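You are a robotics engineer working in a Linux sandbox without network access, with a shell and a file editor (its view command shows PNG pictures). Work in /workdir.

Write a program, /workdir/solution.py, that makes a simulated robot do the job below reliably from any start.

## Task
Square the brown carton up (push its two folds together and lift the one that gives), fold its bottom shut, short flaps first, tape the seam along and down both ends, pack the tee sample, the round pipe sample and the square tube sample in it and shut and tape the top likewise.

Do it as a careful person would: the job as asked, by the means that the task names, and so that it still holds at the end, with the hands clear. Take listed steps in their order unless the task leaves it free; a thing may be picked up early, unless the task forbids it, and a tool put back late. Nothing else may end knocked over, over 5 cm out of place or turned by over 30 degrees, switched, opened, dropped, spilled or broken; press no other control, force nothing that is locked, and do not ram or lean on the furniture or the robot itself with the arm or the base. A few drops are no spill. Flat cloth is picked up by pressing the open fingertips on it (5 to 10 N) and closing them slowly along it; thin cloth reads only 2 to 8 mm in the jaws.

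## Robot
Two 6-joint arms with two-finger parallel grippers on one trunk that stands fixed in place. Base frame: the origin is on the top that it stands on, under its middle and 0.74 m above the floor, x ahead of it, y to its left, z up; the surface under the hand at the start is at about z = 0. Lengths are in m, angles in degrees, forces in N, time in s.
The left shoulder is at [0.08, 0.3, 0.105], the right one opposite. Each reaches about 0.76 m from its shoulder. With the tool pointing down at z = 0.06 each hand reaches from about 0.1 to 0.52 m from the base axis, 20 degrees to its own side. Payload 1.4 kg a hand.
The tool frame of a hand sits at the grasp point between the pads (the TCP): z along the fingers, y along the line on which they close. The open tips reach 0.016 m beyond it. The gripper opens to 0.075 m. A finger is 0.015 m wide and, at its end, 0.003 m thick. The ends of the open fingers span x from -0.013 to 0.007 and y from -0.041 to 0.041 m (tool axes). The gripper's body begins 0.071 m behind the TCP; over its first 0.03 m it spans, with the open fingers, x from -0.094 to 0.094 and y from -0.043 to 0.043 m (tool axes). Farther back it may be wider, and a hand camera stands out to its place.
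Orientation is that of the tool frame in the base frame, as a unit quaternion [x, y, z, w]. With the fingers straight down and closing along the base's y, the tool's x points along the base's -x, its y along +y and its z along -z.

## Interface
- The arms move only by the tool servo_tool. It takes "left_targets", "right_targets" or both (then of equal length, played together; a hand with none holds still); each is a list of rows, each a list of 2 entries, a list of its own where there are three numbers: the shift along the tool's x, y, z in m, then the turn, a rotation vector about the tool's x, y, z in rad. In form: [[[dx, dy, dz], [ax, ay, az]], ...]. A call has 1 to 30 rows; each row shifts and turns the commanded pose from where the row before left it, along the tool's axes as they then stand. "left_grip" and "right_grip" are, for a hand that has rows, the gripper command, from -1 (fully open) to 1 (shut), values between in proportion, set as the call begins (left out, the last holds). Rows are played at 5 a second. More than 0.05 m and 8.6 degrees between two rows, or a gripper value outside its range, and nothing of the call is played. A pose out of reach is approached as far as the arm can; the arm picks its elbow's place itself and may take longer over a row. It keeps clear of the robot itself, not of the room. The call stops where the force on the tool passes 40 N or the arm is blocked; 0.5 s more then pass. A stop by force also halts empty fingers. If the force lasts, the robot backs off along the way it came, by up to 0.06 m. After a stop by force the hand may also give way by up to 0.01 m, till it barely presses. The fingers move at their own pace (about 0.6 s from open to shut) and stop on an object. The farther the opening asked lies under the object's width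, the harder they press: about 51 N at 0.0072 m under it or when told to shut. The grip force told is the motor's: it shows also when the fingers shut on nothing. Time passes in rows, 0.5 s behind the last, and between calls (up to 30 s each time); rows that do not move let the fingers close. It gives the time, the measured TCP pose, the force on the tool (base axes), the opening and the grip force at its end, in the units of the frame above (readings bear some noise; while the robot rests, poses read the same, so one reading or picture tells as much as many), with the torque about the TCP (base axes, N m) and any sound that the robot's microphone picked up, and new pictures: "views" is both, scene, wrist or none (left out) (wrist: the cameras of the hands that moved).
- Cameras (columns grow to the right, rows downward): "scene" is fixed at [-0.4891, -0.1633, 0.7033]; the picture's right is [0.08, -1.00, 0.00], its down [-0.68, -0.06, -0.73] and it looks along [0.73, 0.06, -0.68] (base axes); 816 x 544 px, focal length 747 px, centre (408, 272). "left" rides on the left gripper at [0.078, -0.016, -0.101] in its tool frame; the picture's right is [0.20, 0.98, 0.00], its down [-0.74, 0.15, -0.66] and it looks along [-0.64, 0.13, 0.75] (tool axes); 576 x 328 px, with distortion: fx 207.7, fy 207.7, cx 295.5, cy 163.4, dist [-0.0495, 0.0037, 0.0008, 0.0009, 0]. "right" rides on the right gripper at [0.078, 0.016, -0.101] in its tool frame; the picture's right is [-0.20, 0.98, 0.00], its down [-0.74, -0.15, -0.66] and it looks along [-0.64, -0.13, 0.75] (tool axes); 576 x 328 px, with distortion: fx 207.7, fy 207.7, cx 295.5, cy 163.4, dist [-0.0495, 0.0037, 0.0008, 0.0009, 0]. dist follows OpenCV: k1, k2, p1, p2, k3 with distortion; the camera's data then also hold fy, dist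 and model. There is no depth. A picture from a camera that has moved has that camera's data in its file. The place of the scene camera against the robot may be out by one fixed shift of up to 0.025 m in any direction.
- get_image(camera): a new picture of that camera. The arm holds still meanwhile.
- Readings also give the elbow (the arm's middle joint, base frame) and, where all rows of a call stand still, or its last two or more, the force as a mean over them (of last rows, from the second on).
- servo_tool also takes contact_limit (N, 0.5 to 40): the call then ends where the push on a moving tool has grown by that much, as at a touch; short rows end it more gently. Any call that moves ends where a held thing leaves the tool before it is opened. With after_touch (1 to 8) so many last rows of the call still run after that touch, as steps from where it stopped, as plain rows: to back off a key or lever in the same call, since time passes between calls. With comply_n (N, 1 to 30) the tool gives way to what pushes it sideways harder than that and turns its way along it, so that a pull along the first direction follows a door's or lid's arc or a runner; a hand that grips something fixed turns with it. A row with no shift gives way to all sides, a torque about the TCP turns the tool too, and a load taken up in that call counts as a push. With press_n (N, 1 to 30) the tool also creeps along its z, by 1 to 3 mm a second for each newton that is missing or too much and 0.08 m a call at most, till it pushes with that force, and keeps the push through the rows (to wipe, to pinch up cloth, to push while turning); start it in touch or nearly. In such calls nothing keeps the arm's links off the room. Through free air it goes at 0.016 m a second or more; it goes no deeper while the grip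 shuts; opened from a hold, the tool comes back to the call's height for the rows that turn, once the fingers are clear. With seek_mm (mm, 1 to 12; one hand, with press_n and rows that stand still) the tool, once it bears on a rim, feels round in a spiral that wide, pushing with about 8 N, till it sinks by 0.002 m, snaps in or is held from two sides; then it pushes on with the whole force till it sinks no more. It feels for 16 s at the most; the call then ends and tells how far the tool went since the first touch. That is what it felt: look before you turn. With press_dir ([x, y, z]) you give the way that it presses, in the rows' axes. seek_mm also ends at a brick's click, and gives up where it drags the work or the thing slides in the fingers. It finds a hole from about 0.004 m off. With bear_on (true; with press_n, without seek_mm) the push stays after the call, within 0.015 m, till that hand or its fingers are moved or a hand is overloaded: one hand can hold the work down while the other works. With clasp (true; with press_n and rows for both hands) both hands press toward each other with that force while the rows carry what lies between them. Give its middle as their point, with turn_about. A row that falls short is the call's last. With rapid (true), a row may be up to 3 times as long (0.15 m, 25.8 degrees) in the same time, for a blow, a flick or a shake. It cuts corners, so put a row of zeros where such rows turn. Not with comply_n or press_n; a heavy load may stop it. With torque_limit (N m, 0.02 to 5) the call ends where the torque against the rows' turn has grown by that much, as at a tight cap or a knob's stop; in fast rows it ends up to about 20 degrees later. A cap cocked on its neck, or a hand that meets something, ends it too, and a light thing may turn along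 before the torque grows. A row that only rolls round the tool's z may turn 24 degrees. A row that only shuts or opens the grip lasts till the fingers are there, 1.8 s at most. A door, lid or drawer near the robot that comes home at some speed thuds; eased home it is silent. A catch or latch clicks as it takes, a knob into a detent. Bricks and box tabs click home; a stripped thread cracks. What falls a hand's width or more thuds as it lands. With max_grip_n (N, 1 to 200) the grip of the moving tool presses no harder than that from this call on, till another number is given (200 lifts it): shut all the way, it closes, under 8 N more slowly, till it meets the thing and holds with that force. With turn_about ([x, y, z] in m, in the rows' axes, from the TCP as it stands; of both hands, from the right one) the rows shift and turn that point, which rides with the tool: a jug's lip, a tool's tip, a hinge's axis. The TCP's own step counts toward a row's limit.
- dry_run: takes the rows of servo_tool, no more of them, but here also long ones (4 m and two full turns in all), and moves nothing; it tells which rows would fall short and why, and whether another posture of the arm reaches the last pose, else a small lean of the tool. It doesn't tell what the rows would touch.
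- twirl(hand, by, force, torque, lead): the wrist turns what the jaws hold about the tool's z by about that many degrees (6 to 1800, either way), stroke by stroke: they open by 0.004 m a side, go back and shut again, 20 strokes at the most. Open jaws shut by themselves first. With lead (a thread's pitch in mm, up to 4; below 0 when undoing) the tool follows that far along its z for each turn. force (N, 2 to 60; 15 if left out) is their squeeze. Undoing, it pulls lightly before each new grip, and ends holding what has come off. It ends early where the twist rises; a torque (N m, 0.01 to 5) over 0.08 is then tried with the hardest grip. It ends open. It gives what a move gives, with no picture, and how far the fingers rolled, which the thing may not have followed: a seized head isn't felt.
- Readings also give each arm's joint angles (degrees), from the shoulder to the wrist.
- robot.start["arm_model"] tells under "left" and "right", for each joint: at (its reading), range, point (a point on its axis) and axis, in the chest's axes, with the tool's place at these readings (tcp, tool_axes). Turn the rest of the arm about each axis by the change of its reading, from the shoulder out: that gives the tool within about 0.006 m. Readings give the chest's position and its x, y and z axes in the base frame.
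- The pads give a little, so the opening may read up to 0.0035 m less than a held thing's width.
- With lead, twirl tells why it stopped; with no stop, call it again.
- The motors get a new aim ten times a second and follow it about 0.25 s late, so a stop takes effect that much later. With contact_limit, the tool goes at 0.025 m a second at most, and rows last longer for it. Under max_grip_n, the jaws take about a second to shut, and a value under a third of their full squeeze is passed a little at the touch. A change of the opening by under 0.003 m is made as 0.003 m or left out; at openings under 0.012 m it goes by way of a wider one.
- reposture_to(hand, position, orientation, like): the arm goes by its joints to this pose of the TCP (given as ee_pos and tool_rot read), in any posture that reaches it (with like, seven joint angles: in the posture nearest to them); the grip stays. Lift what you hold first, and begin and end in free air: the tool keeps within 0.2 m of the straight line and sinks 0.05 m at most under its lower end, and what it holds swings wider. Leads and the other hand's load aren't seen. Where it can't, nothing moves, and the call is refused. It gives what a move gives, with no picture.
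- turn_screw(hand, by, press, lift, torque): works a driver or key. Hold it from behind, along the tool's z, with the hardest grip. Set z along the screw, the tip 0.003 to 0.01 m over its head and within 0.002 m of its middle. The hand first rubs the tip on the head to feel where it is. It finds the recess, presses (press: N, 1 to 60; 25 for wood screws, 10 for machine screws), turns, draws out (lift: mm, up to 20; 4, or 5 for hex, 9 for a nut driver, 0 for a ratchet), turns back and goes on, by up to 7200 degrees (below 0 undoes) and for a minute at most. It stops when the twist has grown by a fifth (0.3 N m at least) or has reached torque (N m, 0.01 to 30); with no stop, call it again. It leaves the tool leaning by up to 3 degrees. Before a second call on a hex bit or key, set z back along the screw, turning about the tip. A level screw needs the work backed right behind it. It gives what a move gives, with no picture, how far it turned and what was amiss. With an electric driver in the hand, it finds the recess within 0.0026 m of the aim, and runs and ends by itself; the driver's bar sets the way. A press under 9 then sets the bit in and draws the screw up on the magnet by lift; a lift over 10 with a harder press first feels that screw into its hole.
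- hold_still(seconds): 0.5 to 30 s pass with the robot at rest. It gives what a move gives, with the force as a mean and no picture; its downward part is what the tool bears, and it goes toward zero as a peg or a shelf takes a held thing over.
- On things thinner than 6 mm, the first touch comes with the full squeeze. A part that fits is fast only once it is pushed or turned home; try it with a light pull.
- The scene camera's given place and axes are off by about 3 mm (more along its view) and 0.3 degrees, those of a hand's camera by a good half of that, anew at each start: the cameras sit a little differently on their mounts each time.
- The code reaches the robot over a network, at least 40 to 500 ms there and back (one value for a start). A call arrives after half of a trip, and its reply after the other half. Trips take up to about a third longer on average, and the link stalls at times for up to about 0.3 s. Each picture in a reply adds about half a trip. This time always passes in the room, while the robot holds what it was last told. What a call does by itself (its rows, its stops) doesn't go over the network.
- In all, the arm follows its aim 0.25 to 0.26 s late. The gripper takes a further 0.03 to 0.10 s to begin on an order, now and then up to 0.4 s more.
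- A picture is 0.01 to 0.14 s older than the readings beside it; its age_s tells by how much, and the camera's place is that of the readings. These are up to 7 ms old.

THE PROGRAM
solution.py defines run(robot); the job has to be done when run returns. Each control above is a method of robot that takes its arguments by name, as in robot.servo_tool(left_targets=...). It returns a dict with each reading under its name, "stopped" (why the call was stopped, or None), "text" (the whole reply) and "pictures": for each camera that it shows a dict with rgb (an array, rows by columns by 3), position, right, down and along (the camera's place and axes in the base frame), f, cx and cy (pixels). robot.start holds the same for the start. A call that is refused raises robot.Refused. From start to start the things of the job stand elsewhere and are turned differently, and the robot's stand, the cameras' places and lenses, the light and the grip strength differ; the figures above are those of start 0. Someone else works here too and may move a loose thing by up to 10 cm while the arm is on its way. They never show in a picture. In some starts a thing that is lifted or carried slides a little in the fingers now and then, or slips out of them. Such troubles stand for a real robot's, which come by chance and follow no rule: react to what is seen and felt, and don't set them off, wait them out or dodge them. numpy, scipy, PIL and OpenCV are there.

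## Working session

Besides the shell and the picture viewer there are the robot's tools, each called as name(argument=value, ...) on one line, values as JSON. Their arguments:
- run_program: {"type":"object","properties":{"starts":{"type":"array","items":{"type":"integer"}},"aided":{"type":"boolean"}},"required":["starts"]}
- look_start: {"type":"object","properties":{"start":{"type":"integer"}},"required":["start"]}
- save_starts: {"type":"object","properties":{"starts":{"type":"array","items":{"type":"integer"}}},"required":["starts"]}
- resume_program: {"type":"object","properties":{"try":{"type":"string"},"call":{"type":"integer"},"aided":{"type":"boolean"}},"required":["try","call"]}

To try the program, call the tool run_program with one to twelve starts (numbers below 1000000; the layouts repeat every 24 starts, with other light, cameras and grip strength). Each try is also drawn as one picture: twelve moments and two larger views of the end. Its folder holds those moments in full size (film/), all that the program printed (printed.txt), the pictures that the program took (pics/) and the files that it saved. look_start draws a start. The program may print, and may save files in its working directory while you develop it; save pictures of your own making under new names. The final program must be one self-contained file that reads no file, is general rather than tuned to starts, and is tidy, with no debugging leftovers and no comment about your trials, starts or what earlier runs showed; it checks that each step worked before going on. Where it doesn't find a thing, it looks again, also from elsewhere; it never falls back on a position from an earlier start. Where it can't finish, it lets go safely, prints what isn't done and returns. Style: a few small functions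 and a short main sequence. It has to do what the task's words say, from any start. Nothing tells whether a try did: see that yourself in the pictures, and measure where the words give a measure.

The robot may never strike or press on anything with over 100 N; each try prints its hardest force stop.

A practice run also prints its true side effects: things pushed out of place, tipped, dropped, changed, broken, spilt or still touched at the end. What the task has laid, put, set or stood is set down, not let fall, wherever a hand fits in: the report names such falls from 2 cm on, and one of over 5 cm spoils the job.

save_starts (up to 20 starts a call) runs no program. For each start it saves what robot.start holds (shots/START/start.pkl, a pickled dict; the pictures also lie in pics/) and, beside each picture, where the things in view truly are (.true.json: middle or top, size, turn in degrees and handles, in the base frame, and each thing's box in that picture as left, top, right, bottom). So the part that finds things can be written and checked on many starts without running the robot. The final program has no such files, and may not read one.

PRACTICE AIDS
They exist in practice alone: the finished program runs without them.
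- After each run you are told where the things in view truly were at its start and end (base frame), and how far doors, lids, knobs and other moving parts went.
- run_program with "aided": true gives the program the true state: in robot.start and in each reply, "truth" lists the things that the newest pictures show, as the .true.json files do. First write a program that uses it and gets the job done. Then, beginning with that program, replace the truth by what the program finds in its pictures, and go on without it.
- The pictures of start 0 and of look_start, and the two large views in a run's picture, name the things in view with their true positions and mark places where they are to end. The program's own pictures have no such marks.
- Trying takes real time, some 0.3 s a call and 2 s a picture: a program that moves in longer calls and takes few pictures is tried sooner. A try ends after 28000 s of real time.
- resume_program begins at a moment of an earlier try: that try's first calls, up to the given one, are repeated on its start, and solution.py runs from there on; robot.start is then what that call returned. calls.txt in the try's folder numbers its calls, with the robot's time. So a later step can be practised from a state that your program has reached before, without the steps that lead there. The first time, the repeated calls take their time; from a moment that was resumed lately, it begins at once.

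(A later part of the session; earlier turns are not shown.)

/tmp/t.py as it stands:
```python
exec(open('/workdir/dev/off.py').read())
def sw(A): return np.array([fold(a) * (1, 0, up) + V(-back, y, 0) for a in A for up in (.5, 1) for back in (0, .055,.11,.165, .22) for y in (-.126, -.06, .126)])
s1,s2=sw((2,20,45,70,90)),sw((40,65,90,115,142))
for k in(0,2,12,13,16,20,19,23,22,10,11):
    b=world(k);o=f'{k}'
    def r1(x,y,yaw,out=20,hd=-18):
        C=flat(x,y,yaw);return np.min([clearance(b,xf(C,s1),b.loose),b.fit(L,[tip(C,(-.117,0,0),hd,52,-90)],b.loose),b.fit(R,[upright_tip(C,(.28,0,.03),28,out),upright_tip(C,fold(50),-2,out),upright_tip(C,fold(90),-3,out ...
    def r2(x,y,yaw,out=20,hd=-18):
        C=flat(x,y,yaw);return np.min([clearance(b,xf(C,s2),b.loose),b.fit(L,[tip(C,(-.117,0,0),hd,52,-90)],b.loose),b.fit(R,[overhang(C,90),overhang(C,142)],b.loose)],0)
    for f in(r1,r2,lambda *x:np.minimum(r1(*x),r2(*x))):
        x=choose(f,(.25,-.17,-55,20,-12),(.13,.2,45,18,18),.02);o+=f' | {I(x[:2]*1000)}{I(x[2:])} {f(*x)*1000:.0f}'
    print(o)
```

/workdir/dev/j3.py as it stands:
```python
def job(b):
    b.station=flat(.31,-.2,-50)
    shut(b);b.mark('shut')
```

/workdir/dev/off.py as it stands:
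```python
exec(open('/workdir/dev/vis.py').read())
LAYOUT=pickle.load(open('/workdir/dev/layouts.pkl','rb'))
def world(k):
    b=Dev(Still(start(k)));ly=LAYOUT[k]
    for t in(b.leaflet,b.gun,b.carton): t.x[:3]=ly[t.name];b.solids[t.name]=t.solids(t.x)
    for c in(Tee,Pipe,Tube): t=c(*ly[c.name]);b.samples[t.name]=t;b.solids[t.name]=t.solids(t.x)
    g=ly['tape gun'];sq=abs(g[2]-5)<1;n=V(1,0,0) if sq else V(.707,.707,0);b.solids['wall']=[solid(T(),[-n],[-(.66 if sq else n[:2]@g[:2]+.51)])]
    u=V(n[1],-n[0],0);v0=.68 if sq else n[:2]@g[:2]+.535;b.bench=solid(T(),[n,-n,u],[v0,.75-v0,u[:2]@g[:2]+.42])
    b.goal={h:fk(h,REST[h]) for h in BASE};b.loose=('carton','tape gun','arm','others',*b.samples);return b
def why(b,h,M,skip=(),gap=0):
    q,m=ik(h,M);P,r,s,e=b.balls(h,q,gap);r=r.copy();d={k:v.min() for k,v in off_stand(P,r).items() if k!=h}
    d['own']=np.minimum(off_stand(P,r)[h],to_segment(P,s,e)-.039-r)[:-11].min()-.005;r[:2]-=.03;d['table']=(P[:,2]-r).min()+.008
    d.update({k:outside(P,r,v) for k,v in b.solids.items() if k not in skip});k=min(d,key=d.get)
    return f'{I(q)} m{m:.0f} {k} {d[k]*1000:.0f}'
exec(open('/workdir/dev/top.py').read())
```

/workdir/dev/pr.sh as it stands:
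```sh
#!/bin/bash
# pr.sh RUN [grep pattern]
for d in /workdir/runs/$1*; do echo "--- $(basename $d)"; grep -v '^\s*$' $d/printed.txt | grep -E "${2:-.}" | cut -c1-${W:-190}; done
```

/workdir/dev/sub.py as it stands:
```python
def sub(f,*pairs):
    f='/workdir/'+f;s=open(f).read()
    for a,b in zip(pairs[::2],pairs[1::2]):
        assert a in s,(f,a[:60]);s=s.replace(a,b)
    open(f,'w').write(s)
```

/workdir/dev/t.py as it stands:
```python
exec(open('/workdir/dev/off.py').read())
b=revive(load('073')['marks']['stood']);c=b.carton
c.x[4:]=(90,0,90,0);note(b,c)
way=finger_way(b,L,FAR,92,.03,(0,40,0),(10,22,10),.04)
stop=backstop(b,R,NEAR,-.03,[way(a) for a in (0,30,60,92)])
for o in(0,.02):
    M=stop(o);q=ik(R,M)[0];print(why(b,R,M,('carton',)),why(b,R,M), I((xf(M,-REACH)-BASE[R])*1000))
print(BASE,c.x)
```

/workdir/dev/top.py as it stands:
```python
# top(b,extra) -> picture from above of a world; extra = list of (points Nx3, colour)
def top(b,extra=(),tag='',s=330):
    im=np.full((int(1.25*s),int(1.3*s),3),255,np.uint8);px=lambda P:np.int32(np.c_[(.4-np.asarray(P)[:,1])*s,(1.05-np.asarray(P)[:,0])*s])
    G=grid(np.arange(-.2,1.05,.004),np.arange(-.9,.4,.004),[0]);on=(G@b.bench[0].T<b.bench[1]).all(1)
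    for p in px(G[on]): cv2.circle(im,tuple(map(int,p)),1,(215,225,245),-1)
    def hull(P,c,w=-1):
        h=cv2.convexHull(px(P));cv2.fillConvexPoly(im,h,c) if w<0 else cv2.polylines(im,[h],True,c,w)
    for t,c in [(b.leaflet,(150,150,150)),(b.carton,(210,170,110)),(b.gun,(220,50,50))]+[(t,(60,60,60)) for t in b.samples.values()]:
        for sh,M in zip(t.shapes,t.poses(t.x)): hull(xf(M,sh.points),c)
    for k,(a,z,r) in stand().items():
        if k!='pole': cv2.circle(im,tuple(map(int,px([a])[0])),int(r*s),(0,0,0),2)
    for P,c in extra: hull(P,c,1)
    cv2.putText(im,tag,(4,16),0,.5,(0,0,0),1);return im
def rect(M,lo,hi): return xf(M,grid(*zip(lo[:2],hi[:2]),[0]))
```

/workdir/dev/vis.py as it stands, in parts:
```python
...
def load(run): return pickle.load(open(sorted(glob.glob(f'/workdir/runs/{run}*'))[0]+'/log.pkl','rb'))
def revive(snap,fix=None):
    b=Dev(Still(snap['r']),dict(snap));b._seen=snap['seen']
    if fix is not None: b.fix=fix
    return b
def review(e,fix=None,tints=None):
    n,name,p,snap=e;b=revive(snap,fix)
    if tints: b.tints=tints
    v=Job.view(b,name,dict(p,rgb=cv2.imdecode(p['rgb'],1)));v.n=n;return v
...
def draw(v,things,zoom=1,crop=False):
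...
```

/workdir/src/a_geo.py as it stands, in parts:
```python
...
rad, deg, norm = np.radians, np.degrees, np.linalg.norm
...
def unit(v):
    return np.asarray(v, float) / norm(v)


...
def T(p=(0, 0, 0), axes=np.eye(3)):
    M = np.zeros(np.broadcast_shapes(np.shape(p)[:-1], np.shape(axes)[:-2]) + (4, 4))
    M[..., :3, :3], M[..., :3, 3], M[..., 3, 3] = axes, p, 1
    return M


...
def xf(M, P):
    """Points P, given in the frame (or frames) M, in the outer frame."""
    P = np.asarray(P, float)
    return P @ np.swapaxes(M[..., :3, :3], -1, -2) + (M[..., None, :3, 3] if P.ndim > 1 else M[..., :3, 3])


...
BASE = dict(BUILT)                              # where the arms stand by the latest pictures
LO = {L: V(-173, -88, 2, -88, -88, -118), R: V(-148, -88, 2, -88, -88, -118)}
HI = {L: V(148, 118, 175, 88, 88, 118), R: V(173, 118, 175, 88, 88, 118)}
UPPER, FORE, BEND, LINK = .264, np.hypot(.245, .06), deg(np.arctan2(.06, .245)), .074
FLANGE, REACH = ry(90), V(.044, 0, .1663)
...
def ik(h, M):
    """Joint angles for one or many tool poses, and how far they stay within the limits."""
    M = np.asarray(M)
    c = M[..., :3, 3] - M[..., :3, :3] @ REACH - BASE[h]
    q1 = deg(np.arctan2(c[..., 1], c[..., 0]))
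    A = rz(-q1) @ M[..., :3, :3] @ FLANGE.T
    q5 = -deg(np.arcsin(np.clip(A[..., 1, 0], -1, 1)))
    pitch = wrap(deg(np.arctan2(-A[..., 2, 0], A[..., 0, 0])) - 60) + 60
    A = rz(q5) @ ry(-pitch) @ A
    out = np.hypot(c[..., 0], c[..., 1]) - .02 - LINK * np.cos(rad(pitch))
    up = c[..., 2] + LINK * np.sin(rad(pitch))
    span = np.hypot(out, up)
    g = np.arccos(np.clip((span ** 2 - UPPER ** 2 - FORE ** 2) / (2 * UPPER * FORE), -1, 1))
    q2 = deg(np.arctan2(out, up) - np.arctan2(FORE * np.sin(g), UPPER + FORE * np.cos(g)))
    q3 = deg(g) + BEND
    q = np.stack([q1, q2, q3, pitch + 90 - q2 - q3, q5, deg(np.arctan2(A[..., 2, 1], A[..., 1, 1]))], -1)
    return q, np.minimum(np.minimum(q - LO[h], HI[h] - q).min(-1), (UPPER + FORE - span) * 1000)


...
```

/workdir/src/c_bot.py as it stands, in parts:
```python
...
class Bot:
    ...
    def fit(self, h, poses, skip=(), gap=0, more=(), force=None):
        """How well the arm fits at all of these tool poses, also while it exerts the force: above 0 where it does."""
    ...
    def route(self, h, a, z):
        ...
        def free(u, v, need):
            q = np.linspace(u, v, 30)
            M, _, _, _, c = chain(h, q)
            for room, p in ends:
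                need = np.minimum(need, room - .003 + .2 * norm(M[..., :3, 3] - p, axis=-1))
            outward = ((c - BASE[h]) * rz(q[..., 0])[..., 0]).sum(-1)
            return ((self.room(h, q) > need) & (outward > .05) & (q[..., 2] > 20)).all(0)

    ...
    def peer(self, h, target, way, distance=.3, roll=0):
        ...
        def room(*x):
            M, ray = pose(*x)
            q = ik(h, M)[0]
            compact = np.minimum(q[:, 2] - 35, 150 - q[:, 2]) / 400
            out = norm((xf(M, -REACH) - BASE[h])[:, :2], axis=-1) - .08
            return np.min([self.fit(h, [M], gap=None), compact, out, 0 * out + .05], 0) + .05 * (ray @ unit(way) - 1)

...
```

```bash
cd /workdir && python3 - <<'E'
import sys;sys.path.insert(0,'dev')
from sub import sub
sub('src/a_geo.py',
"""    out = np.hypot(c[..., 0], c[..., 1]) - .02 - LINK * np.cos(rad(pitch))
""","""    radius = np.hypot(c[..., 0], c[..., 1])
    out = radius - .02 - LINK * np.cos(rad(pitch))
""",
"""    return q, np.minimum(np.minimum(q - LO[h], HI[h] - q).min(-1), (UPPER + FORE - span) * 1000)""",
"""    return q, np.min([np.minimum(q - LO[h], HI[h] - q).min(-1), (UPPER + FORE - span) * 1000, (radius - .05) * 400], 0)""")
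sub('src/c_bot.py',"(outward > .05)","(outward > .045)",
"""            out = norm((xf(M, -REACH) - BASE[h])[:, :2], axis=-1) - .08
            return np.min([self.fit(h, [M], gap=None), compact, out, 0 * out + .05], 0) + .05 * (ray @ unit(way) - 1)""",
"""            return np.minimum(self.fit(h, [M], gap=None), compact).clip(max=.05) + .05 * (ray @ unit(way) - 1)""")
E
./mk.sh -r 073_start12 stood dev/j3.py; python3 dev/t.py; python3 dev/mock.py 12 v | grep -v '^  #[0-9]'| cut -c1-200
```

```text
#way left (0,40,0) 0.02
#stop right (85,53,88) 0.011
(-11,-50,129,73,-25,50) m12 own 75 (-11,-50,129,73,-25,50) m12 carton 3 (78,-15,210)
(-24,-51,128,81,-30,36) m7 own 66 (-24,-51,128,81,-30,36) m7 carton 23 (63,-28,210)
{'left': array([0.0713, 0.3015, 0.1068]), 'right': array([ 0.0743, -0.2978,  0.0986])} [  0.2979  -0.1886 -50.4894  91.5537  90.       0.      90.       0.    ]
START 12 29s
  #way right (31,63,9) 0.013
  #stop left (0,12,0) 0.032
  #way right (31,63,9) 0.013
  #stop left (0,12,0) 0.032
  #way left (-1,59,-1) 0.015
  #stop right (117,23,18) 0.004
  #way left (-1,59,-1) 0.015
  #stop right (117,23,18) 0.004
  #way right (96,70,68) 0.003
  #stop left (-1,-10,0) 0.006
  #way right (96,70,68) 0.003
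  #stop left (-1,-10,0) 0.006
     dry 
  #way left (0,40,0) 0.02
  #stop right (85,53,88) 0.011
  #way left (0,40,0) 0.02
  #stop right (85,53,88) 0.011
  #way right (73,50,3) 0.015
  #way right (73,50,3) 0.015
  ! guard #309 right -0.013
  ! guard #311 right -0.03
  ! guard #313 right -0.044
  ! guard #315 right -0.047
  ! guard #317 right -0.039
  ! guard #319 right -0.026
  ! guard #321 right -0.021
  ! guard #323 right -0.021
  ! guard #325 right -0.047
  ! guard #327 left -0.016
  == shut @329 t536 
  == end @329 t536 073_start12 call 220
```

resume_program(try="073_start12", call=220, aided=true)

```text
start 12: the program ran to its end; ended at 916 s after 389 calls; force stops 0; side effects: none; picture: runs/074_start12/film.png
truly, at the start (base frame, m): tee sample middle [0.763, -0.298, 0.018], turned 95.0 degrees; brown carton inside top [0.145, -0.155, 0.079], turned -72.0 degrees; round pipe sample middle [0.749, -0.124, 0.019], turned 77.0 degrees; square tube sample middle [0.68, -0.454, 0.015], turned -110.0 degrees; brown carton back top flap middle [0.318, -0.257, 0.011], turned to 0.0 degrees (shut 90.0, open 0.0); brown carton back wall middle [0.233, -0.284, 0.011], turned to 178.0 degrees (shut 90.0, open 0.0); red tape gun middle [0.471, -0.48, 0.029], turned 50.0 degrees; leaflet middle [0.466, 0.017, 0.133], turned -43.0 degrees; brown carton front top flap middle [0.273, -0.114, 0.002], turned to 0.0 degrees (shut 90.0, open 0.0); brown carton back bottom flap middle [0.149, -0.311, 0.011], turned to 0.0 degrees (shut 90.0, open 0.0); brown carton left top flap middle [0.258, -0.082, 0.008], turned to 0.0 degrees (shut 90.0, open 0.0); brown carton left wall middle [0.177, -0.108, 0.008], turned to 2.0 degrees (shut 90.0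, open 0.0); brown carton front bottom flap middle [0.103, -0.168, 0.002], turned to 0.0 degrees (shut 90.0, open 0.0); brown carton left bottom flap middle [0.096, -0.133, 0.008], turned to 0.0 degrees (shut 90.0, open 0.0)
truly, at the end (base frame, m): brown carton middle [0.252, -0.26, 0.127], turned -46.0 degrees; tee sample middle [0.763, -0.298, 0.018], turned 95.0 degrees; round pipe sample middle [0.749, -0.124, 0.019], turned 77.0 degrees; square tube sample middle [0.68, -0.454, 0.015], turned -110.0 degrees; brown carton left bottom flap middle [0.257, -0.157, 0.171], turned to 93.6 degrees (shut 90.0, open 0.0); brown carton left wall middle [0.231, -0.128, 0.127], turned to 87.6 degrees (shut 90.0, open 0.0); brown carton front bottom flap middle [0.253, -0.26, 0.215], turned to 0.3 degrees (shut 90.0, open 0.0); brown carton back bottom flap middle [0.366, -0.157, 0.215], turned to 0.3 degrees (shut 90.0, open 0.0); brown carton left top flap middle [0.231, -0.129, 0.042], turned to 0.7 degrees (shut 90.0, open 0.0); brown carton back wall middle [0.366, -0.157, 0.127], turned to 92.4 degrees (shut 90.0, open 0.0); brown carton right bottom flap middle [0.362, -0.26, 0.175], turned to 87.6 degrees (shut 90.0, open 0.0); brown carton right wall middle [0.388, -0.288, 0.127], turned to 87.6 degrees (shut 90.0, open 0.0); brown carton front top flap middle [0.253, -0.26, 0.038], turned to 0.3 degrees (shut 90.0, open 0.0); brown carton back top flap middle [0.366, -0.157, 0.038], turned to 0.8 degrees (shut 90.0, open 0.0); brown carton right top flap middle [0.388, -0.288, 0.042], turned to -0.0 degrees (shut 90.0, open 0.0); leaflet middle [0.465, 0.017, 0.133], turned -43.0 degrees
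truly, parts that move: brown carton back top flap turns from 90 (shut) to 0 (open) degrees: 0 at the start, 0 to 1 on the way, 0.8 at the end; brown carton back wall turns from 90 (shut) to 0 (open) degrees: 178 at the start, 76.6 to 178 on the way, 92.4 at the end; brown carton front top flap turns from 90 (shut) to 0 (open) degrees: 0 at the start, 0 to 0.7 on the way, 0.3 at the end; brown carton back bottom flap turns from 90 (shut) to 0 (open) degrees: 0 at the start, -1.7 to 1 on the way, 0.3 at the end; brown carton left top flap turns from 90 (shut) to 0 (open) degrees: 0 at the start, 0 to 1 on the way, 0.7 at the end; brown carton left wall turns from 90 (shut) to 0 (open) degrees: 2 at the start, 2 to 103.4 on the way, 87.6 at the end; brown carton front bottom flap turns from 90 (shut) to 0 (open) degrees: 0 at the start, 0 to 0.4 on the way, 0.3 at the end; brown carton left bottom flap turns from 90 (shut) to 0 (open) degrees: 0 at the start, 0 to 154.1 on the way, 93.6 at the end
```

```bash
cd /workdir && cat > dev/p.sh <<'E'
#!/bin/bash
# p.sh RUN [grep] : compact print
/workdir/dev/pr.sh "$@" | sed -E 's/ a\([-0-9,]+\)//g; s/ g0 / /g; s/ T[-0-9?\/]+ / /; s/ p\([-0-9,]+\)//g; s/-0\b/0/g' | uniq | cut -c1-200
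E
chmod +x dev/p.sh; dev/p.sh 074 | head -90
```

```text
--- 074_start12
#way right (31,63,9) 0.013
#stop left (0,12,0) 0.032
#225 find carton 3v 0.84 (299,-187,-50,92,1,0,0,1)  err (1,1)(0,0)
#way right (25,61,6) 0.014
#stop left (0,12,0) 0.032
#232 15 |r e(-2,1,-5) F(8,-3,6) |l e(0,0,1) F(-5,9,-3) g60 W89.5 B0/22/0/0 C(296,-189,127)(-50,0,-90)
#233 28 |r e(-3,-2,-4) F(8,-5,7) |l e(0,-1,1) F(-5,9,-3) g60 W90.2 B0/32/0/0 C(295,-190,128)(-51,-1,-90)
#235 42 |r e(-6,4,-3) F(5,0,7) |l e(0,-1,1) F(-4,9,-2) g60 W89.9 B0/50/0/0 C(295,-189,127)(-51,0,-90)
#236 55 |r e(2,0,0) F(6,-2,8) |l e(0,-1,1) F(-3,7,-1) g60 W89.9 B0/55/0/0 C(295,-189,127)(-51,0,-90)
#237 69 |r e(4,-4,0) F(6,-1,8) |l e(0,-1,1) F(-2,7,-2) g60 W89.9 B0/66/0/0 C(295,-189,127)(-51,0,-90)
#238 82 |r e(3,-3,-1) F(5,0,8) |l e(0,-1,1) F(-1,7,0) g60 W89.9 B0/82/0/0 C(295,-190,127)(-51,0,-90)
#239 96 |r e(3,-4,1) F(4,2,7) |l e(0,-1,1) F(0,4,0) g60 W90.0 B0/94/0/0 C(295,-189,127)(-51,0,-90)
#240 109 |r e(3,-5,1) F(3,4,7) |l e(0,-1,1) F(-1,2,1) g60 W90.0 B0/107/0/0 C(296,-190,127)(-51,0,-90)
#241 123 |r e(3,-4,3) F(3,3,7) |l e(0,-1,1) F(-1,2,1) g60 W90.0 B0/119/0/0 C(296,-189,127)(-51,0,-90)
#242 136 |r e(1,-1,4) F(1,2,7) |l e(0,-1,1) F(0,2,0) g60 W90.0 B0/133/0/0 C(296,-189,127)(-50,0,-90)
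#243 150 |r e(1,3,0) F(-1,3,6) |l e(1,-1,2) F(0,1,2) g60 W90.0 B0/145/0/0 C(300,-194,131)(-50,3,-90)
#245 held |r e(2,1,-2) F(-1,3,5) W89.8 B0/142/0/0 C(303,-199,126)(-50,0,-90)
#250 find carton 3v 0.87 (305,-197,-50,91,78,1,-1,1) g1 err (1,2)(0,0)
#way right (27,64,8) 0.015
#stop left (0,12,0) 0.033
#255 find carton 3v 0.84 (306,-198,-51,90,78,1,-1,1)  err (3,1)(0,0)
#way right (28,65,9) 0.015
#stop left (0,12,0) 0.033
#264 90 |r e(-3,-1,-5) F(6,-1,4) |l e(0,0,1) F(-4,7,-2) g60 W89.5 B0/94/0/0 C(303,-199,127)(-50,0,-90)
#265 102 |r e(-2,-3,-2) F(4,2,5) |l e(0,-1,2) F(-3,7,-3) g60 W89.3 B0/102/0/0 C(304,-199,127)(-50,0,-90)
#266 114 |r e(2,-4,-1) F(4,4,6) |l e(0,-1,2) F(-3,6,0) g60 W89.0 B0/112/0/0 C(307,-201,127)(-50,0,-90)
#267 126 |r e(4,-4,1) F(4,4,6) |l e(0,-1,2) F(-2,5,-2) g60 W88.8 B0/121/0/0 C(310,-203,127)(-49,0,-90)
#268 138 |r e(2,-1,3) F(-1,3,6) |l e(0,-2,2) F(-2,4,-1) g60 W88.8 B0/130/0/0 C(311,-203,126)(-49,0,-90)
#269 150 |r e(3,0,4) F(-2,3,6) |l e(0,-1,2) F(-2,3,-1) g60 W88.3 B0/139/0/0 C(315,-206,126)(-49,0,-90)
#271 held |r e(3,1,0) F(-1,2,4) W88.3 B0/141/0/0 C(315,-206,126)(-49,0,-90)
#276 find carton 3v 0.88 (316,-205,-49,92,78,0,-1,1) g1 err (1,1)(0,0)
#way right (28,65,11) 0.015
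#stop left (0,12,0) 0.032
#281 find carton 3v 0.82 (316,-205,-49,92,78,1,-1,1)  err (2,1)(0,0)
#way right (31,67,13) 0.015
#stop left (0,12,0) 0.032
#289 90 |r e(-2,-2,-5) F(5,-1,4) |l e(0,0,0) F(-2,7,-1) g60 W88.4 B0/94/0/0 C(314,-207,127)(-49,0,-90)
#290 102 |r e(-2,-3,-2) F(6,2,6) |l e(0,0,0) F(-3,5,-1) g60 W88.4 B0/102/0/0 C(314,-207,127)(-49,0,-90)
#291 114 |r e(2,-3,0) F(4,2,5) |l e(0,-1,1) F(-2,6,-2) g60 W88.0 B0/112/0/0 C(318,-207,127)(-48,0,-90)
#293 126 |r e(6,-4,1) F(1,1,2) |l e(1,-2,3) F(-2,5,0) g60 W87.9 B0/122/0/0 C(323,-211,127)(-48,0,-90)
#294 138 |r e(2,1,5) F(0,2,6) |l e(1,-2,3) F(-1,3,1) g60 W87.9 B0/127/0/0 C(323,-211,126)(-48,0,-90)
#295 150 |r e(0,3,3) F(-1,3,6) |l e(1,-2,3) F(-1,4,-1) g60 W87.9 B0/140/0/0 C(323,-211,126)(-48,0,-90)
#297 held |r e(1,2,0) F(-1,2,5) W87.9 B0/143/0/0 C(323,-211,126)(-48,0,-90)
#302 find carton 3v 0.85 (324,-210,-47,93,78,0,-1,1) g1 err (1,2)(0,1)
#way right (28,66,11) 0.015
#stop left (0,12,0) 0.032
#307 find carton 3v 0.83 (325,-211,-48,92,78,0,-1,1)  err (2,1)(0,0)
#way right (30,67,13) 0.014
#stop left (0,12,0) 0.032
#316 90 |r e(-3,0,-7) F(4,-1,2) |l e(1,0,-1) F(-3,7,-1) g60 W87.9 B0/96/0/0 C(323,-212,127)(-47,0,-90)
#317 102 |r e(-2,-2,-1) F(5,1,6) |l e(1,0,0) F(-2,7,-1) g60 W87.9 B0/102/0/0 C(323,-212,127)(-47,0,-90)
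#318 114 |r e(3,-5,-1) F(5,2,5) |l e(1,0,0) F(-2,6,-2) g60 W87.8 B0/112/0/0 C(327,-215,127)(-47,0,-90)
#319 126 |r e(4,-4,2) F(4,3,6) |l e(1,0,0) F(-2,5,-1) g60 W87.8 B0/121/0/0 C(330,-216,127)(-47,0,-90)
#320 138 |r e(2,-2,5) F(-1,3,5) |l e(1,0,1) F(-2,6,-2) g60 W87.8 B0/129/0/0 C(331,-217,127)(-46,0,-90)
#321 150 |r e(1,0,4) F(-2,2,6) |l e(0,-1,2) F(0,4,-1) g60 W87.8 B0/143/0/0 C(331,-217,127)(-46,0,-90)
#323 held |r e(2,1,-1) F(-2,2,4) W87.8 B0/146/0/0 C(331,-217,126)(-46,0,-90)
#328 find carton 3v 0.87 (334,-218,-46,93,78,0,-1,1) g1 err (1,2)(0,1)
#pins {'left': ('(0,20,0)', 0.024), 'right': ('(123,34,-170)', 0.006)}
#333 find carton 3v 0.81 (334,-220,-47,92,78,0,-1,0)  err (1,0)(0,0)
#339 pin |l e(1,0,1) F(-4,8,1) |r e(-3,0,-1) F(7,-10,-1) W87.7 B0/88/0/0 C(334,-221,127)(-46,0,-90)
#340 pin |l e(0,1,-11) F(0,-4,-1) |r e(-2,1,0) F(7,-7,-1) W87.4 B0/88/0/0 C(318,-214,127)(-45,0,-90)
#341 pin |l e(0,-1,-8) F(0,-5,0) |r e(-2,0,-1) F(7,-7,-1) W87.4 B0/88/0/0 C(306,-205,127)(-46,0,-90)
#346 find carton 3v 0.83 (307,-204,-47,93,78,0,-1,0)  err (1,1)(0,0)
#way right (28,66,11) 0.015
#stop left (0,12,0) 0.032
#351 find carton 3v 0.81 (308,-203,-46,93,78,0,-1,1)  err (1,2)(0,0)
#way right (29,66,12) 0.015
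#stop left (0,12,0) 0.032
#360 90 |r e(-3,-2,-4) F(4,0,5) |l e(1,-2,7) F(-1,7,0) g60 W87.5 B0/94/0/0 C(307,-206,127)(-46,0,-90)
#361 102 |r e(-2,-3,-3) F(5,1,5) |l e(1,-2,5) F(-1,6,0) g60 W87.4 B0/103/0/0 C(307,-206,127)(-46,0,-90)
#362 114 |r e(4,-4,-2) F(4,4,5) |l e(1,-2,4) F(-1,4,0) g60 W87.3 B0/114/0/0 C(312,-207,127)(-45,0,-90)
#363 126 |r e(4,-3,2) F(3,4,5) |l e(0,-2,3) F(-1,3,1) g60 W87.3 B0/121/0/0 C(314,-209,126)(-45,0,-90)
#364 138 |r e(2,-1,4) F(0,3,5) |l e(1,-1,1) F(-1,4,0) g60 W87.3 B0/130/0/0 C(315,-209,127)(-45,0,-90)
#365 150 |r e(1,1,3) F(-1,3,6) |l e(1,-1,1) F(0,1,0) g60 W87.3 B0/142/0/0 C(315,-209,127)(-45,0,-90)
#367 held |r e(2,0,0) F(-1,2,4) W87.3 B0/146/0/0 C(315,-209,126)(-45,0,-90)
#372 find carton 3v 0.86 (317,-209,-45,93,103,0,-1,0) err (1,2)(0,1)
#way left (-6,55,-2) 0.013
#stop right (112,23,16) 0.0
#377 find carton 3v 0.85 (316,-210,-46,92,103,1,-1,1)  err (0,1)(0,-1)
#way left (-6,55,-1) 0.013
#stop right (113,27,18) 0.0
#386 13 |l e(2,-2,1) F(-7,14,-8) |r e(2,-1,-6) F(8,-10,0) W87.4 B12/95/0/0 C(318,-213,128)(-45,1,-90)
#388 27 |l e(0,1,-1) F(-7,13,-8) |r e(1,-2,-3) F(4,-3,-3) W87.4 B22/95/0/0 C(317,-217,127)(-44,0,-90)
#390 41 |l e(3,-7,-12) F(-4,2,-1) |r e(-5,1,-2) F(-1,-1,-4) W87.4 B54/95/0/0 C(310,-214,127)(-44,0,-90)
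#392 55 |l e(-2,2,-2) F(-6,11,-6) |r e(-3,2,2) F(-4,3,-4) W87.4 B53/91/0/0 C(311,-213,127)(-44,0,-90)
#393 69 |l e(-3,4,3) F(-2,-3,5) |r e(-2,2,3) F(-2,1,-2) W87.4 B62/91/0/0 C(311,-213,126)(-44,0,-90)
#394 82 |l e(-2,2,-3) F(1,-8,8) |r e(0,2,5) F(-5,4,-3) W87.5 B87/88/0/0 C(311,-213,126)(-44,0,-90)
#396 96 |l e(-1,3,-9) F(1,-4,1) |r e(3,0,4) F(-3,2,0) W87.5 B111/88/0/0 C(312,-213,127)(-44,0,-90)
#397 110 |l e(-3,4,3) F(4,-12,8) |r e(3,0,3) F(-1,0,2) W87.5 B113/88/0/0 C(311,-213,127)(-44,0,-90)
```

```bash
cd /workdir && dev/p.sh 074 | sed -n '91,125p'; dev/p.sh 074 | grep -E 'held|find.*g[0-9]' | tail -14
```

```text
#399 held |l e(-2,2,0) F(4,-11,7) W87.5 B116/88/0/0 C(312,-213,126)(-44,0,-90)
#404 find carton 3v 0.84 (312,-213,-44,92,103,0,63,1) err (0,0)(0,0)
#way right (84,70,55) 0.001
#stop left (-1,-11,0) 0.001
#409 find carton 3v 0.87 (313,-211,-44,93,103,-1,63,0)  err (2,2)(0,0)
#way right (88,70,61) 0.001
#stop left (-1,-10,0) 0.001
#418 75 |r e(-1,-3,-4) F(5,3,4) |l e(1,0,1) F(-2,6,3) g60 W87.4 B78/88/0/0 C(312,-214,126)(-44,0,-90)
#419 88 |r e(-2,-1,-1) F(4,3,5) |l e(0,-1,-3) F(-2,6,2) g60 W87.4 B88/88/0/0 C(312,-214,127)(-44,0,-90)
#420 100 |r e(-3,0,-2) F(4,0,7) |l e(0,-1,-3) F(-3,6,1) g60 W87.4 B103/88/0/0 C(311,-213,126)(-43,0,-90)
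#421 113 |r e(-4,1,0) F(5,-3,5) |l e(0,-1,-3) F(-2,6,0) g60 W87.4 B114/88/0/0 C(311,-213,127)(-43,0,-90)
#422 125 |r e(-5,1,0) F(6,-4,6) |l e(0,-1,-3) F(-2,6,0) g60 W87.5 B129/88/0/0 C(311,-213,127)(-43,0,-90)
   dry every row is in reach
#424 138 |r e(2,3,1) F(6,-2,6) |l e(0,-1,-3) F(-1,5,0) g60 W87.5 B140/88/0/0 C(311,-213,127)(-44,0,-90)
#426 150 |r e(0,0,-1) F(6,-2,4) |l e(0,-1,-2) F(-2,3,-2) g60 W88.1 B153/88/0/0 C(312,-212,127)(-43,0,-90)
#430 held |r e(0,0,-2) F(6,-2,4) W88.1 B154/88/0/0 C(312,-212,127)(-43,0,-90)
#436 find carton 3v 0.71 (314,-212,-43,92,103,-1,63,0) g2 err (2,1)(0,0)
#pins {'left': ('(0,20,0)', 0.024), 'right': ('(119,36,24)', 0.001)}
#441 find carton 3v 0.79 (312,-213,-43,91,103,0,63,0)  err (0,0)(0,-1)
#447 pin |l e(2,0,3) F(-5,10,-1) |r e(-2,0,-3) F(8,-8,1) W87.4 B93/88/0/0 C(312,-214,127)(-42,0,-90)
#448 pin |l e(1,0,-5) F(-3,-5,-1) |r e(-2,-1,-3) F(8,-6,1) W87.4 B93/88/0/0 C(308,-211,127)(-43,0,-90)
#449 pin |l e(2,-1,-4) F(-2,-5,0) |r e(-1,-1,-3) F(7,-7,1) W87.4 B93/88/0/0 C(308,-204,127)(-47,0,-90)
#454 find carton 3v 0.80 (308,-204,-47,92,103,0,63,0)  err (0,0)(0,0)
#way right (94,70,66) 0.001
#stop left (0,-10,0) 0.005
#459 find carton 3v 0.83 (310,-202,-47,93,103,0,63,0)  err (2,2)(0,0)
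#way right (96,70,68) 0.001
#stop left (-1,-10,0) 0.007
#468 75 |r e(0,-3,-6) F(2,2,2) |l e(0,0,2) F(-2,6,1) g60 W87.4 B93/88/0/0 C(308,-204,127)(-47,0,-90)
#469 88 |r e(-3,-2,-2) F(4,3,5) |l e(1,0,-1) F(-3,7,1) g60 W87.4 B93/88/0/0 C(308,-204,127)(-47,0,-90)
#470 100 |r e(-6,0,-1) F(3,1,6) |l e(1,0,0) F(-3,5,1) g60 W87.4 B102/88/0/0 C(308,-204,127)(-47,0,-90)
#472 113 |r e(-5,1,0) F(4,-3,4) |l e(0,-1,0) F(-1,8,4) g60 W87.5 B116/88/0/0 C(308,-204,127)(-47,0,-90)
#473 125 |r e(-4,2,2) F(4,-2,6) |l e(1,-1,0) F(-1,6,1) g60 W87.6 B129/88/0/0 C(308,-204,127)(-47,0,-90)
#477 138 |r e(6,3,1) F(5,-2,4) |l e(0,-1,0) F(-1,4,1) g60 W87.7 B138/88/0/0 C(309,-204,127)(-47,0,-90)
#479 150 |r e(2,-2,0) F(6,-3,5) |l e(0,-1,0) F(0,6,3) g60 W87.7 B151/88/0/0 C(309,-204,127)(-47,0,-90)
#367 held |r e(2,0,0) F(-1,2,4) W87.3 B0/146/0/0 C(315,-209,126)(-45,0,-90)
#399 held |l e(-2,2,0) F(4,-11,7) W87.5 B116/88/0/0 C(312,-213,126)(-44,0,-90)
#430 held |r e(0,0,-2) F(6,-2,4) W88.1 B154/88/0/0 C(312,-212,127)(-43,0,-90)
#436 find carton 3v 0.71 (314,-212,-43,92,103,-1,63,0) g2 err (2,1)(0,0)
#483 held |r e(1,-2,0) F(5,-2,4) W87.7 B152/88/0/0 C(308,-204,126)(-47,0,-90)
#489 find carton 3v 0.70 (310,-204,-47,92,103,-1,78,0) g1 err (2,0)(0,0)
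#512 held |r e(0,0,-1) F(6,-2,4) W87.8 B154/88/0/0 C(308,-204,127)(-47,0,-90)
#518 find carton 3v 0.74 (310,-205,-47,92,103,-2,78,0) g1 err (2,0)(0,0)
#542 held |r e(1,-1,-1) F(5,0,4) W87.7 B154/88/0/0 C(309,-205,127)(-47,0,-90)
#548 find carton 3v 0.73 (311,-206,-46,92,103,-2,78,0) g1 err (2,0)(0,0)
#573 held |r e(2,0,-1) F(6,-2,4) W87.7 B154/88/0/0 C(309,-207,127)(-46,0,-90)
#579 find carton 3v 0.73 (310,-207,-46,92,103,-2,78,0) g1 err (1,0)(0,0)
#603 held |r e(0,-1,-2) F(5,-1,4) W87.6 B154/88/0/0 C(309,-208,127)(-46,0,-90)
#609 find carton 3v 0.75 (311,-208,-46,93,103,-3,78,0) g1 err (1,0)(0,0)
```

```bash
cd /workdir && cat src/b_see.py
```

```text
# ---------------------------------------------------------------- seeing

BENCH, CARD, ORANGE, RED, GREEN, PLAIN = range(6)

# How far the readings may be off: for each arm its joints, its foot and its camera, then the scene camera's pose.
DOUBT = V(*[.6, .7, 1.1, 3, 2.2, 3, .002, .002, .005, .002, .002, .003] * 2, .013, .013, .013, .3, .3, .3)
SLOT = {L: 0, R: 12, 'scene': 24}


def white_balance(picture):
    """Gains that give the bench its usual blue, and how much of the bench the picture shows."""
    r, g, b = np.log(cv2.GaussianBlur(np.float32(picture['rgb']), (0, 0), 1.5) + 6).reshape(-1, 3).T
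    bench = (r - b < min(np.percentile(r - b, 6) + .15, -.1)) & (r - b > -.75)
    if bench.mean() < .02:
        return 0, np.ones(3)
    return bench.mean(), np.exp(V(-.2 - np.median((r - g)[bench]), 0, .17 - np.median((b - g)[bench])))


class View:
    """A picture, sorted into colours, with what of the robot stands in it."""

    def __init__(self, name, picture, tint, hand=None, joints=None):
        self.name, self.lens, self.hand, self.joints = name, picture, hand, joints
        axes = np.stack([picture[k] for k in ('right', 'down', 'along')], 1)
        self.read = self.pose = T(picture['position'], Rotation.from_matrix(axes).as_matrix())
        self.rgb = np.float32(picture['rgb'] * tint)
        r, g, b = np.log(cv2.GaussianBlur(self.rgb, (0, 0), .8) + 6).transpose(2, 0, 1)
        self.colour = np.select([np.minimum(g - r, g - b) > .25, r - b < -.19, r - g > .7, r - b > .9, r - b > .27],
                                [GREEN, BENCH, RED, ORANGE, CARD], PLAIN).astype(np.uint8)
        self.robot = np.full(r.shape, 9, np.float32)

    def camera(self, fix):
        """Where the camera truly is, if the readings are off by fix."""
        own = fix[SLOT[self.name]:]
        if self.name == 'scene':
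            return shift(self.read, own[:3]) @ T(axes=rot(rad(own[3:6])))
        hand = shift(fk(self.name, self.joints + own[:6]), BUILT[self.name] + own[6:9] - BASE[self.name])
        return hand @ inv(self.hand) @ self.read @ T(own[9:12])

    def mask(self, balls, gap):
        """Notes how far off the robot is in each pixel; a hand's own fingers count as 0."""
        eye, A = self.pose[:3, 3], rad(np.arange(0, 360, 30))
        for *centre, radius in sorted(balls.tolist(), key=lambda ball: -norm(ball[:3] - eye)):
            if xf(inv(self.pose), centre)[2] > radius:
                ring = xf(T(centre, frame(centre - eye, self.pose[:3, 0])), V(np.cos(A), np.sin(A), 0) * radius)
                cv2.fillConvexPoly(self.robot, np.int32(self.pixels(ring)), norm(centre - eye) - radius / 2)
        for part in hand_hulls(gap) if self.name in BASE else ():
            corners = cv2.convexHull(np.int32(self.pixels(xf(self.hand, part), self.read)))
            cv2.polylines(cv2.fillConvexPoly(self.robot, corners, 0), [corners], True, 0, 9)

    def pixels(self, P, pose=None):
        P, lens = xf(inv(self.pose if pose is None else pose), P), self.lens
        x, y = np.moveaxis(np.clip(P[..., :2] / np.maximum(P[..., 2:], 1e-4), -2.2, 2.2), -1, 0)
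        k1, k2, p1, p2, k3 = lens.get('dist', np.zeros(5))
        s = x * x + y * y
        k = 1 + s * (k1 + s * (k2 + s * k3))
        x, y = x * k + 2 * p1 * x * y + p2 * (s + 2 * x * x), y * k + p1 * (s + 2 * y * y) + 2 * p2 * x * y
        return np.stack([lens['f'] * x + lens['cx'] - .5, lens.get('fy', lens['f']) * y + lens['cy'] - .5], -1)

    def at(self, image, uv, beyond=0):
        u, v = np.moveaxis(np.int32(np.round(uv)), -1, 0)
        within = (u >= 0) & (u < image.shape[1]) & (v >= 0) & (v < image.shape[0])
        return np.where(within, image[v * within, u * within], beyond)

    def hidden(self, P):
        """Which points lie outside the picture or behind the robot."""
        return self.at(self.robot, self.pixels(P)) < norm(P - self.pose[:3, 3], axis=-1)


def hand_hulls(gap):
    g = gap / 2
    finger = np.array([(.007, g, .016), (-.003, g + .003, .016), (.007, g + .008, -.008), (.007, g, -.07),
                       (.007, g + .028, -.05), (-.06, g + .028, -.055), (-.06, g, -.055), (-.06, g + .028, -.08)])
    return finger, finger * (1, -1, 1), grid((-.09, -.005), (-.044, .044), (-.068, -.11))


class Shape:
    """A prism of one colour, with points along its edges."""

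    def __init__(self, outline, z0, z1, colour, step):
        A, self.colour = np.array(outline, float), colour
        B = np.roll(A, -1, 0)
        out = (B - A)[:, ::-1] * (1, -1) / norm(B - A, axis=1)[:, None]
        self.normals = np.vstack([np.c_[out, np.zeros(len(A))], Z, -Z])
        self.offsets = np.r_[(out * A).sum(1), z1, -z0]
        edges = [(V(*a, z), V(*b, z)) for a, b in zip(A, B) for z in (z0, z1)] + [(V(*a, z0), V(*a, z1)) for a in A]
        marks = [(a + (b - a) * (i + .5) / n, unit(b - a))
                 for a, b in edges for n in [round(norm(b - a) / step + .1)] for i in range(n)]
        self.points, self.ways = np.swapaxes(marks, 0, 1)

    def depth(self, M, eye, rays):
        """After what part of their length the rays enter the shape at the pose M."""
        room = self.offsets - self.normals @ xf(inv(M), eye)
        slope = rays @ M[:3, :3] @ self.normals.T + 1e-12
        enter = np.where(slope < 0, room / slope, 0).max(-1)
        return np.where(enter < np.where(slope > 0, room / slope, np.inf).min(-1), enter, np.inf)


def block(lo, hi, colour, step=.012):
    return Shape([lo[:2], (hi[0], lo[1]), hi[:2], (lo[0], hi[1])], lo[2], hi[2], colour, step)


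def drum(x, y, radius, z0, z1, colour, sides=24):
    A = rad(np.arange(sides) * 360 / sides)
    return Shape(np.c_[x + radius * np.cos(A), y + radius * np.sin(A)], z0, z1, colour, 7 * radius / sides)


def marks(shapes, poses):
    return np.concatenate([xf(M, s.points) for s, M in zip(shapes, np.moveaxis(poses, -3, 0))], -2)


def cast(shapes, poses, eye, P):
    """Colour of the first shape on the way from the eye through each point (-1: none), and how far off it is."""
    depth = np.array([s.depth(M, eye, P - eye) for s, M in zip(shapes, poses)])
    first = depth.min(0)
    return np.where(first < np.inf, V(*[s.colour for s in shapes])[depth.argmin(0)], -1), first


def outline(view, shapes, poses):
    """The marks that lie on a visible border of colours: numbers, inner colours and outward ways in the picture."""
    P, eye = marks(shapes, poses), view.pose[:3, 3]
    ways = np.concatenate([s.ways @ M[:3, :3].T for s, M in zip(shapes, poses)])
    mine = np.concatenate([[s.colour] * len(s.points) for s in shapes])
    side = np.cross(P - eye, ways)
    side *= (norm(P - eye, axis=1) / view.lens['f'] / (norm(side, axis=1) + 1e-9))[:, None]
    colour, depth = cast(shapes, poses, eye, P + V(-3, -.2, .2, 3)[:, None, None] * side)
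    same, here = colour == mine, abs(depth - 1) < .008 / norm(P - eye, axis=1)
    sign = (same[0] & same[1] & here[1] & ~same[2] & ~same[3]) * 1 - (same[3] & same[2] & here[2] & ~same[1] & ~same[0])
    keep = np.flatnonzero(sign)
    keep = keep[~view.hidden(P[keep])]
    uv = view.pixels(P[keep])
    along = view.pixels(P[keep] + ways[keep] * 1e-3) - uv
    out = along[:, ::-1] * (1, -1) / (norm(along, axis=1)[:, None] + 1e-9)
    out *= np.sign(((view.pixels(P[keep] + side[keep] * sign[keep, None]) - uv) * out).sum(1))[:, None]
    return keep, mine[keep], uv, out


def borders(view, uv, out, mine, reach):
    """How far along the outward ways the colours end, and where they clearly do."""
    t = np.arange(-reach - 5, reach + 6)
    spots = uv[:, None] + t[:, None] * out[:, None]
    inside = (view.at(view.colour, spots, 99) == mine[:, None]) * 1.
    inside[view.at(view.robot, spots) == 0] = .5
    step = sum(np.roll(inside, k, 1) - np.roll(inside, -k, 1) for k in (1, 2, 3, 4))[:, 5:-5]
    i = (step - abs(t[5:-5]) / reach).argmax(1)
    spots = np.float32(uv[:, None] + (t[5 + i, None] + np.arange(-3, 4))[..., None] * out[:, None])
    rgb = cv2.remap(view.rgb, spots, None, cv2.INTER_LINEAR)
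    rgb = rgb - .7 * rgb.mean(-1, keepdims=True)
    drop = (rgb[:, 0] - rgb[:, -1])[:, None]
    share = np.clip(((rgb - rgb[:, -1:]) * drop).sum(-1) / ((drop * drop).sum(-1) + 1), 0, 1)
    return t[5 + i] + share.sum(1) - 3.2, step.max(1) >= 3


def refine(views, shapes, place, x, spread, slack=.02):
    """Fits the numbers x, known to within their spread (a covariance), to the outlines in the views.

    place(x) gives the poses of the shapes and of the cameras. Gives x, its spread and the share of outline met."""
    prior, start, x = inv(spread), x, x.copy()
    for stage in np.geomspace(slack, .0015, int(3 * np.log(slack / .0015))):
        poses, cameras = place(x)
        found = []
        for view, view.pose in zip(views, cameras):
            keep, mine, uv, out = outline(view, shapes, poses)
            if len(keep):
                reach = int(4 + stage * view.lens['f'] / norm(poses[0][:3, 3] - view.pose[:3, 3]))
                off, clear = borders(view, uv, out, mine, reach)
                found.append((view, keep, out, (uv * out).sum(1) + off, clear, reach))
        if not found:
            return start, spread, 0

        def misses(x):
            poses, cameras = place(x)
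            P = marks(shapes, poses)
            return np.concatenate([(view.pixels(P[keep], cameras[views.index(view)]) * out).sum(1) - seen
                                   for view, keep, out, seen, _, _ in found])

        clear = np.concatenate([f[4] for f in found])
        width = np.concatenate([np.full(len(f[1]), f[5] / 2 - .8) for f in found])
        miss, steps = misses(x), np.sqrt(np.diag(spread)) * 1e-3
        J = np.array([(misses(x + d) - miss) / d.max() for d in np.diag(steps)]).T
        change = np.zeros(len(x))
        for _ in range(6):
            weight = clear / (1 + ((miss + J @ change) / width) ** 2) ** 2 / 4
            known = J.T @ (J * weight[:, None]) + prior
            change = -np.linalg.solve(known, J.T @ (weight * miss) + prior @ (x - start))
        x += change
    return x, inv(known), (clear & (abs(miss + J @ change) < 2)).sum() / (len(miss) + 10)


def suit(views, probes, poses):
    """How well the colours in the views suit a thing at each of the poses. A probe is points and a score per colour."""
    total = np.zeros(len(poses))
    for view in views:
        for points, scores in probes:
            P = xf(poses, points)
            uv = view.pixels(P)
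            free = view.at(view.robot, uv) > norm(P - view.pose[:3, 3], axis=-1)
            total += (V(*scores)[view.at(view.colour, uv)] * free).mean(1)
    return total
```

```bash
cd /workdir && cat > dev/t.py <<'E'
exec(open('/workdir/dev/off.py').read())
lg=load('074');ims=[]
for e in lg['views']:
    if e[0] in (402,403,404,434,435,436):
        v=review(e);b=revive(e[3]);ims.append(cv2.resize(draw(v,[],1),(576,384) if v.name=='scene' else (576,328)))
        ims[-1]=np.pad(ims[-1],((0,384-len(ims[-1])),(0,0),(0,0)))
print(len(ims));cv2.imwrite('viz/a.png',np.vstack([np.hstack(ims[:3]),np.hstack(ims[3:6])]))
E
python3 dev/t.py
```

```text
6
```

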